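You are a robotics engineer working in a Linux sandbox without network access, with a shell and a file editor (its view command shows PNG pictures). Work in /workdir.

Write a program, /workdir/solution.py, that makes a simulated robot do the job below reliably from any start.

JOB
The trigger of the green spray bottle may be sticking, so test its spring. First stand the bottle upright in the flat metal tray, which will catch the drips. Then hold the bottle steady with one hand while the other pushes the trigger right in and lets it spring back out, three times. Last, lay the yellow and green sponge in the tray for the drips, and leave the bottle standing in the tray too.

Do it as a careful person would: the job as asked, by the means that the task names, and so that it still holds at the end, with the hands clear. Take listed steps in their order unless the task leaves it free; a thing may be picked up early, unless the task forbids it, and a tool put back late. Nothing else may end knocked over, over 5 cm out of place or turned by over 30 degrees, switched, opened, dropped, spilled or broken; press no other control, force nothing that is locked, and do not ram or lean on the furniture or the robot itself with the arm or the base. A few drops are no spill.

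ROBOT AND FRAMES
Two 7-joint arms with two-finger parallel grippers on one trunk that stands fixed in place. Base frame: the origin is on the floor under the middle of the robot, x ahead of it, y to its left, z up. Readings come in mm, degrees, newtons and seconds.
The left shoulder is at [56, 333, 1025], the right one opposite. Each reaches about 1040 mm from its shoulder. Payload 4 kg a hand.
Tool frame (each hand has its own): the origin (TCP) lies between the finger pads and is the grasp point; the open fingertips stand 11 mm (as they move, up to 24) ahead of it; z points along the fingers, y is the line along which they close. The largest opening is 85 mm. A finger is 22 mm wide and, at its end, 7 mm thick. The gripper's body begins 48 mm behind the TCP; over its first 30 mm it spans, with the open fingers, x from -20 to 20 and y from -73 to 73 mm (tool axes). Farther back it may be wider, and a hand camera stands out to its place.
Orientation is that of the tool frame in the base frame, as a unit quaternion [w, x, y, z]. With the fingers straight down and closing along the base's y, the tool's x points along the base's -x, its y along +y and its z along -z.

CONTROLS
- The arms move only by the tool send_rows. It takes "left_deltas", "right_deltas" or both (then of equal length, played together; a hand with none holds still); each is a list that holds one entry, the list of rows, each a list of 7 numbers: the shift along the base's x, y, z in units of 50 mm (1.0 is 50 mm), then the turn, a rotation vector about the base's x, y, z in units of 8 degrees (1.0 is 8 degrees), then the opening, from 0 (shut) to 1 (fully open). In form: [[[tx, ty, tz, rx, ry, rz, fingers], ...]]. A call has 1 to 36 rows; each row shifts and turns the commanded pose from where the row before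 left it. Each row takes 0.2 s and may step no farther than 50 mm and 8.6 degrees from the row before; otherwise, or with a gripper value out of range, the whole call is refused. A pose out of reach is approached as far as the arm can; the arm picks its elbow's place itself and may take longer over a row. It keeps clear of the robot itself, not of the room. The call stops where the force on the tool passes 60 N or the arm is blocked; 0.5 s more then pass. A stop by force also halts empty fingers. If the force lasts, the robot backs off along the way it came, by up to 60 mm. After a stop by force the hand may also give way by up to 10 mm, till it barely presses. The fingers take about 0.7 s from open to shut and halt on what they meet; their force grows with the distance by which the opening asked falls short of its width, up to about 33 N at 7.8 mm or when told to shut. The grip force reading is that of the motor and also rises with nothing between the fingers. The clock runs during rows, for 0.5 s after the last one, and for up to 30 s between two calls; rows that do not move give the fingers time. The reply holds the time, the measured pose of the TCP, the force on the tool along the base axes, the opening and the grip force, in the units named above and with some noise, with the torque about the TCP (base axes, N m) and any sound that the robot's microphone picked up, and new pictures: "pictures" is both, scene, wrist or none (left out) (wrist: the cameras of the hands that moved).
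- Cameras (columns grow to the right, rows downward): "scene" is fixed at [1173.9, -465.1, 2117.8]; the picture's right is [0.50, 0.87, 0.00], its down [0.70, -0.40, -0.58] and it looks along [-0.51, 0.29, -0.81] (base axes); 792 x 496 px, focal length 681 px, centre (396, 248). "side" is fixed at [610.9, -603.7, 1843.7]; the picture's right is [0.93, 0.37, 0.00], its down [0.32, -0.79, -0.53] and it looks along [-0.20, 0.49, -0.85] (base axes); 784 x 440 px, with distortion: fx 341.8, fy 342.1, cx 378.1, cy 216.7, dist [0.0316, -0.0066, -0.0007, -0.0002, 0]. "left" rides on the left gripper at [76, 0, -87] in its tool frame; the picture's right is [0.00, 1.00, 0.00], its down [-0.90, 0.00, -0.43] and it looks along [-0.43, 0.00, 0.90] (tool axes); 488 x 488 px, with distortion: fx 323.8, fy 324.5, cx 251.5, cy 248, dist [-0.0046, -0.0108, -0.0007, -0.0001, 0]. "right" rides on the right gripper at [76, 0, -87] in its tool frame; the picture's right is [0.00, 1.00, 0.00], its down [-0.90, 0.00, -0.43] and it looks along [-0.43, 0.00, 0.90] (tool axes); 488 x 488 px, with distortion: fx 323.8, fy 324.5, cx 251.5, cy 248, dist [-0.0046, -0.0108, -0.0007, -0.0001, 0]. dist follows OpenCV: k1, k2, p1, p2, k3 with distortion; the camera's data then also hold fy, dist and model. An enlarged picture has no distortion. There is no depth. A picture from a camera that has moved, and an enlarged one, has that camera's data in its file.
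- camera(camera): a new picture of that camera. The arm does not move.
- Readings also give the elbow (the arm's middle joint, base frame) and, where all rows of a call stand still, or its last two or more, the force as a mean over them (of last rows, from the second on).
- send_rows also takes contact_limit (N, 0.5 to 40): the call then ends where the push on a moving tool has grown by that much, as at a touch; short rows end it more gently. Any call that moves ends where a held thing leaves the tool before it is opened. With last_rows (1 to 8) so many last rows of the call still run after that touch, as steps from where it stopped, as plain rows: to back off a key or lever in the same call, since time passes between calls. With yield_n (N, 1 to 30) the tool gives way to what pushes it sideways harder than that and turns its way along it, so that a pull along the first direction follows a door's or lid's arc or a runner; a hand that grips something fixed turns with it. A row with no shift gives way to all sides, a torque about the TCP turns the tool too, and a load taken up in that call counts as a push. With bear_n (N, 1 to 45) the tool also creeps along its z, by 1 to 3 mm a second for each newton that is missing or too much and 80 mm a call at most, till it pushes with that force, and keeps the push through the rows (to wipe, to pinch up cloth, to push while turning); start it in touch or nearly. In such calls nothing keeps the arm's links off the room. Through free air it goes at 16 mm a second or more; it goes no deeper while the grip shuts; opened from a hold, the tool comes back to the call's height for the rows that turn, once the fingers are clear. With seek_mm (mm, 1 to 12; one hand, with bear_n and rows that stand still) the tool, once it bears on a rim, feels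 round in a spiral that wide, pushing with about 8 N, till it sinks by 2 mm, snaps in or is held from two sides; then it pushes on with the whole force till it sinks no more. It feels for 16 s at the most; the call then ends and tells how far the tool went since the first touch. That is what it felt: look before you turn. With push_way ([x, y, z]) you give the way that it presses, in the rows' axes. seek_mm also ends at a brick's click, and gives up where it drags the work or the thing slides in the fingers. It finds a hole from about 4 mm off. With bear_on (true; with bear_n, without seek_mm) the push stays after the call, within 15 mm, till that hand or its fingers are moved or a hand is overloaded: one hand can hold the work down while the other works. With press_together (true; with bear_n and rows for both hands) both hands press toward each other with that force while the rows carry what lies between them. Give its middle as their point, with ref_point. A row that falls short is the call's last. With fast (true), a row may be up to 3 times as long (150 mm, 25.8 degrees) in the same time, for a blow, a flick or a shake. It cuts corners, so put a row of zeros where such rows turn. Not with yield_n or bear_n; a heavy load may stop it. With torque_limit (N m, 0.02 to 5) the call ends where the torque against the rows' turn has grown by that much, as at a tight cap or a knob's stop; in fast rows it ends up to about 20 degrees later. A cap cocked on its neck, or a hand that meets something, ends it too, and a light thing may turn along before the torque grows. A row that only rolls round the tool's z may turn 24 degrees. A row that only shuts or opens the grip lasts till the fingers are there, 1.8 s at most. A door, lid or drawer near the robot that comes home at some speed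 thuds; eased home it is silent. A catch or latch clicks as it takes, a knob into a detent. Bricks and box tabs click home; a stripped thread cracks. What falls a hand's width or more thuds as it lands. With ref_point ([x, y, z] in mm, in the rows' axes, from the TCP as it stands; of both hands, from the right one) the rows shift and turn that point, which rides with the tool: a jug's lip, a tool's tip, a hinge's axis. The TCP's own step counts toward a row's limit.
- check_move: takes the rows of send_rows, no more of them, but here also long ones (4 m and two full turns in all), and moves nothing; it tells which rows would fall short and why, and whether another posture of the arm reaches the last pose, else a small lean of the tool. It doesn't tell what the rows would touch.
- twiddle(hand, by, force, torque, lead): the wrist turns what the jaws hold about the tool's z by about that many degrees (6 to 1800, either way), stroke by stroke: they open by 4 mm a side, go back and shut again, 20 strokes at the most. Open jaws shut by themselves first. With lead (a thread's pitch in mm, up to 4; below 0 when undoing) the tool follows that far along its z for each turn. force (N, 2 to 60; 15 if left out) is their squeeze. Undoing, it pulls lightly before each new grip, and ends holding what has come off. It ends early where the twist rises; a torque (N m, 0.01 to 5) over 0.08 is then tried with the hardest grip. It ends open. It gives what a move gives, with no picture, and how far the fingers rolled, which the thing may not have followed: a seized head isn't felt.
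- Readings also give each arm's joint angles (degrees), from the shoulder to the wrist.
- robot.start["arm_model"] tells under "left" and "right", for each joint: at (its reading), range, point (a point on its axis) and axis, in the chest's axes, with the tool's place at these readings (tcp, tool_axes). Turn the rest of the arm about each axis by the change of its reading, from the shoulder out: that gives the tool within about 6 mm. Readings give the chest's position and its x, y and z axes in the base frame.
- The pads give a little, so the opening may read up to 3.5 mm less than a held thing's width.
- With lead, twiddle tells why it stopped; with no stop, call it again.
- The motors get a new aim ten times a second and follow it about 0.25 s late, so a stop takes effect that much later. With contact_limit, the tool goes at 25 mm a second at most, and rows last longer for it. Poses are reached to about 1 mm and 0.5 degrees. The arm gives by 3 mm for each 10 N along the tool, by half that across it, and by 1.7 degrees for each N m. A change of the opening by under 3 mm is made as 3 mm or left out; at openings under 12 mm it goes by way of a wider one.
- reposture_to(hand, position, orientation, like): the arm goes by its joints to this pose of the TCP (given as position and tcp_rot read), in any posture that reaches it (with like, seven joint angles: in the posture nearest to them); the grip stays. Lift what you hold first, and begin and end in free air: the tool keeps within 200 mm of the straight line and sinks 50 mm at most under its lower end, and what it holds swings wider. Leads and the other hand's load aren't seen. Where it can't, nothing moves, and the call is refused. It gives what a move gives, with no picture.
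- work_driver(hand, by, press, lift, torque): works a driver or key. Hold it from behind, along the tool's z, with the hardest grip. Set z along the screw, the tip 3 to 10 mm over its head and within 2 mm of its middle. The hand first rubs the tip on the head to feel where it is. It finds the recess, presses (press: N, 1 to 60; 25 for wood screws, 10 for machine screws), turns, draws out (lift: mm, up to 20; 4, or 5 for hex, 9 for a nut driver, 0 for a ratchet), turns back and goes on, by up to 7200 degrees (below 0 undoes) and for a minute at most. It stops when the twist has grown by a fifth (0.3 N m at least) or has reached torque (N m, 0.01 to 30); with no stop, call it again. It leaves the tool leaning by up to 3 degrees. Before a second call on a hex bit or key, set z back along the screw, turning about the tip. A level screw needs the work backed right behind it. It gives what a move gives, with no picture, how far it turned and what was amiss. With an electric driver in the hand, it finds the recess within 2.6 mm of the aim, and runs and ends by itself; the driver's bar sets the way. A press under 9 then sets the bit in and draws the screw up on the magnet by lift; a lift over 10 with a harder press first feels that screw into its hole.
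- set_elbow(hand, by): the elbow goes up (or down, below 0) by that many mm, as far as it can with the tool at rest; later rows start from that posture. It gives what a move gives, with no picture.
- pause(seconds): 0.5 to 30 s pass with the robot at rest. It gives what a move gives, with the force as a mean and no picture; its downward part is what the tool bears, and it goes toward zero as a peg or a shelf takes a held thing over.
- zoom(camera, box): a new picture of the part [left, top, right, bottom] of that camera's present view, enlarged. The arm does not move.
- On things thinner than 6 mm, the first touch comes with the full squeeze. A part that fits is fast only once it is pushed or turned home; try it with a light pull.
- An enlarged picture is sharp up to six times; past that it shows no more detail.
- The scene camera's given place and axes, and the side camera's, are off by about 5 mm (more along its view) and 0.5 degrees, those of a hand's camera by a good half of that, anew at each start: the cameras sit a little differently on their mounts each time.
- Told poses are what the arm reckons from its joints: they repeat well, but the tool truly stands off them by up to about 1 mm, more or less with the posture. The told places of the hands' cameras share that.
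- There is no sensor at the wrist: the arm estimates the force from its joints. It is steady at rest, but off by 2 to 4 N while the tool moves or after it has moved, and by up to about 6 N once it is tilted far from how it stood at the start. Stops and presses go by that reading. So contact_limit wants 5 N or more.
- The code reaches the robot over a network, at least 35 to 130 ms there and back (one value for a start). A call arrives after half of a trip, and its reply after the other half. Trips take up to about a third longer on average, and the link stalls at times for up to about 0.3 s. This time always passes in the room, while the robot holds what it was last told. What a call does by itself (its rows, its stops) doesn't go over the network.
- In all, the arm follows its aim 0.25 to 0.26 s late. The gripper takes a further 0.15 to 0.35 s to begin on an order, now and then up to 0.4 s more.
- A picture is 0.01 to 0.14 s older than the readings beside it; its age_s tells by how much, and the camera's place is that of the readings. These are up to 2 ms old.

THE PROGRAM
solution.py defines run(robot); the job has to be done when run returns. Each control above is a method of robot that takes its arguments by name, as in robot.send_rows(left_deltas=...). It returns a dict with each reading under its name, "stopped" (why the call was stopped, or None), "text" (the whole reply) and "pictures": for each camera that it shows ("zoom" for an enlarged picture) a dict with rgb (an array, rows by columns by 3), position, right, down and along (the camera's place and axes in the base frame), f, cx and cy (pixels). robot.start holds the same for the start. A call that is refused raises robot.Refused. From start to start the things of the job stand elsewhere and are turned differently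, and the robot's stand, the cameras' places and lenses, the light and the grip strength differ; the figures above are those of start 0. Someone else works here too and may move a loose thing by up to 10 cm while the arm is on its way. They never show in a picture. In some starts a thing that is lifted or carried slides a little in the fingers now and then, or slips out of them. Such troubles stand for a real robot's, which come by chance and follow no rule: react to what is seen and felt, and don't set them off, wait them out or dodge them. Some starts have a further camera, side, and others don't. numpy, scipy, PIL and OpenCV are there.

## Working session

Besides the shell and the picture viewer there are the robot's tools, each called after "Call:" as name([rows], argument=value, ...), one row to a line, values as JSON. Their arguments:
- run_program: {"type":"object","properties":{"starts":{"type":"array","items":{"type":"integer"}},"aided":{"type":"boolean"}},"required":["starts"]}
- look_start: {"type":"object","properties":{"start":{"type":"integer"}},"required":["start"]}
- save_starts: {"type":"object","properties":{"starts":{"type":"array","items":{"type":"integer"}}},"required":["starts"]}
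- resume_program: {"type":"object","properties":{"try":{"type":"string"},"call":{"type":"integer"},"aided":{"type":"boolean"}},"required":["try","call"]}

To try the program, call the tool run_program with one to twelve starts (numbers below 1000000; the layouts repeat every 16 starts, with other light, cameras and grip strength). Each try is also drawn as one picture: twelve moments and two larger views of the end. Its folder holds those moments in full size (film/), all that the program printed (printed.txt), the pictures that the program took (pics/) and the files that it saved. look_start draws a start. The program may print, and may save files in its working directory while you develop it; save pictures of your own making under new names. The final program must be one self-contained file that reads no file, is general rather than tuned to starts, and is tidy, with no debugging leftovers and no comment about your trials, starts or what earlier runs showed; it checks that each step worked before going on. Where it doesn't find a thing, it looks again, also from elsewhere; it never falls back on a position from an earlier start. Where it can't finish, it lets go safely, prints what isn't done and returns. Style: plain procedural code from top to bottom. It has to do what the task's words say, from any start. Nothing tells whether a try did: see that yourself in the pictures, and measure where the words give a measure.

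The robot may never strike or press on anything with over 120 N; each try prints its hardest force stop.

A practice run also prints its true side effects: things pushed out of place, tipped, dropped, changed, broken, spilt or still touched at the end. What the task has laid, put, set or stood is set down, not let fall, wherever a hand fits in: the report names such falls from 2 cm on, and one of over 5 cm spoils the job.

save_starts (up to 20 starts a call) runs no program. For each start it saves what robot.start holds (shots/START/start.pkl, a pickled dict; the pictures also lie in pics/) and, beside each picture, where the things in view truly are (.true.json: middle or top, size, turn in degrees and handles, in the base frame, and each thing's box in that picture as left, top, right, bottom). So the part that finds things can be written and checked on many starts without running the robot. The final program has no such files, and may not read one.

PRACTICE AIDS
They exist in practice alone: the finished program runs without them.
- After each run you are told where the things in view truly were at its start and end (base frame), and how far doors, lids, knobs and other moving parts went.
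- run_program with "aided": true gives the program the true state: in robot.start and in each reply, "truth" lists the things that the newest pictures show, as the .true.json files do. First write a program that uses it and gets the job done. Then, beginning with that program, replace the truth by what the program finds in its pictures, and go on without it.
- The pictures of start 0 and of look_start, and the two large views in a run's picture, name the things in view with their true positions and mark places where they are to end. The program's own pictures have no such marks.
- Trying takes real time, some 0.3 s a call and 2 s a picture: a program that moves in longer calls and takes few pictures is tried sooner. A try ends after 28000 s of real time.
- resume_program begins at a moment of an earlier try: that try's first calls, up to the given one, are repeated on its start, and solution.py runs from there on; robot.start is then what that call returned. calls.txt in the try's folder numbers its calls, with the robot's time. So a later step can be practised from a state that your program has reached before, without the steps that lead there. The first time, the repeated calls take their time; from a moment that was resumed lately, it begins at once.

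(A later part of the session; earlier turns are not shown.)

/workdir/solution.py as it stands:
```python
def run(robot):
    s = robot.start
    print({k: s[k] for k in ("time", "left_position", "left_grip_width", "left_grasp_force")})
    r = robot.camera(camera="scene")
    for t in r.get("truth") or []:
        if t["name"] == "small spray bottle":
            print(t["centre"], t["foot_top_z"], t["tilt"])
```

Call:
resume_program(try="031_start6040", call=59, aided=true)

```text
start 6040: the program ran to its end; ended at 62 s after 1 calls; force stops 0; side effects: sprayer is still touched; picture: runs/033_start6040/film.png
truly, at the start (base frame, mm): small spray bottle middle [573.0, 605.0, 972.0], turned -179.0 degrees; drying tray middle [544.0, 80.0, 869.0], turned -90.0 degrees; small spray bottle trigger middle [603.0, 605.0, 1040.0], turned to -0.0 degrees (shut 0.0, open 20.0); sponge middle [600.0, -317.0, 876.0]; wooden spoon middle [709.0, 30.0, 868.0], turned 88.0 degrees
truly, at the end (base frame, mm): small spray bottle middle [558.0, 474.0, 973.0], turned 180.0 degrees; drying tray middle [544.0, 80.0, 869.0], turned -90.0 degrees; small spray bottle trigger middle [589.0, 474.0, 1040.0], turned to -0.0 degrees (shut 0.0, open 20.0); sponge middle [600.0, -317.0, 876.0]; flour scoop middle [714.0, 370.0, 881.0], turned -86.0 degrees; marker pen middle [734.0, 590.0, 869.0], turned -20.0 degrees; oat tub middle [854.0, 430.0, 945.0], turned -90.0 degrees; kitchen scale tare button middle [751.0, 710.0, 879.0], slid to -0.0 (shut 0.0, open 2.0); rye tub middle [954.0, 580.0, 920.0], turned -80.0 degrees
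truly, parts that move: small spray bottle trigger turns from 0 (shut) to 20 (open) degrees: -0 at the start, -0 to -0 on the way, -0 at the end; kitchen scale tare button slides from 0 (shut) to 2 (open) mm: -0 at the start, -0 to -0 on the way, -0 at the end
{'time': 61.5, 'left_position': [554.7, 474.4, 1067.7], 'left_grip_width': 23.9, 'left_grasp_force': 39.6}
[558.0, 474.0, 973.0] [860.0, 1085.0] 0
```

```bash
cd /workdir; cp dev/final_A.py solution.py; md5sum solution.py runs/031_start9067/solution.py; grep -n -E "open\(|truth|pickle|#" solution.py | cut -c1-140
```

```text
2982b02a218f7986a649dbee279d38f3  solution.py
2982b02a218f7986a649dbee279d38f3  runs/031_start9067/solution.py
27:# Where the bottle is gripped: height over its foot, width, and how far the fingers' middle stays behind it.
32:# A thing's pose is [x, y, z, yaw, tilt, spin about its own axis, trigger angle]. A fit varies it by these steps.
37:# ---- Geometry and the shapes of the things
74:# A shape is a list of convex parts: colour, whether the part swings about the trigger's pivot, and its corners.
93:# ---- Finding things in pictures
274:# ---- Moving the arms
407:# ---- Looking round the bench
488:# ---- Standing the bottle in the tray
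676:        # The trigger hangs beside a finger, so the fingers sink below it before they open wide.
721:# ---- Testing the trigger
791:# ---- Laying the sponge in the tray
881:# ---- The job
```

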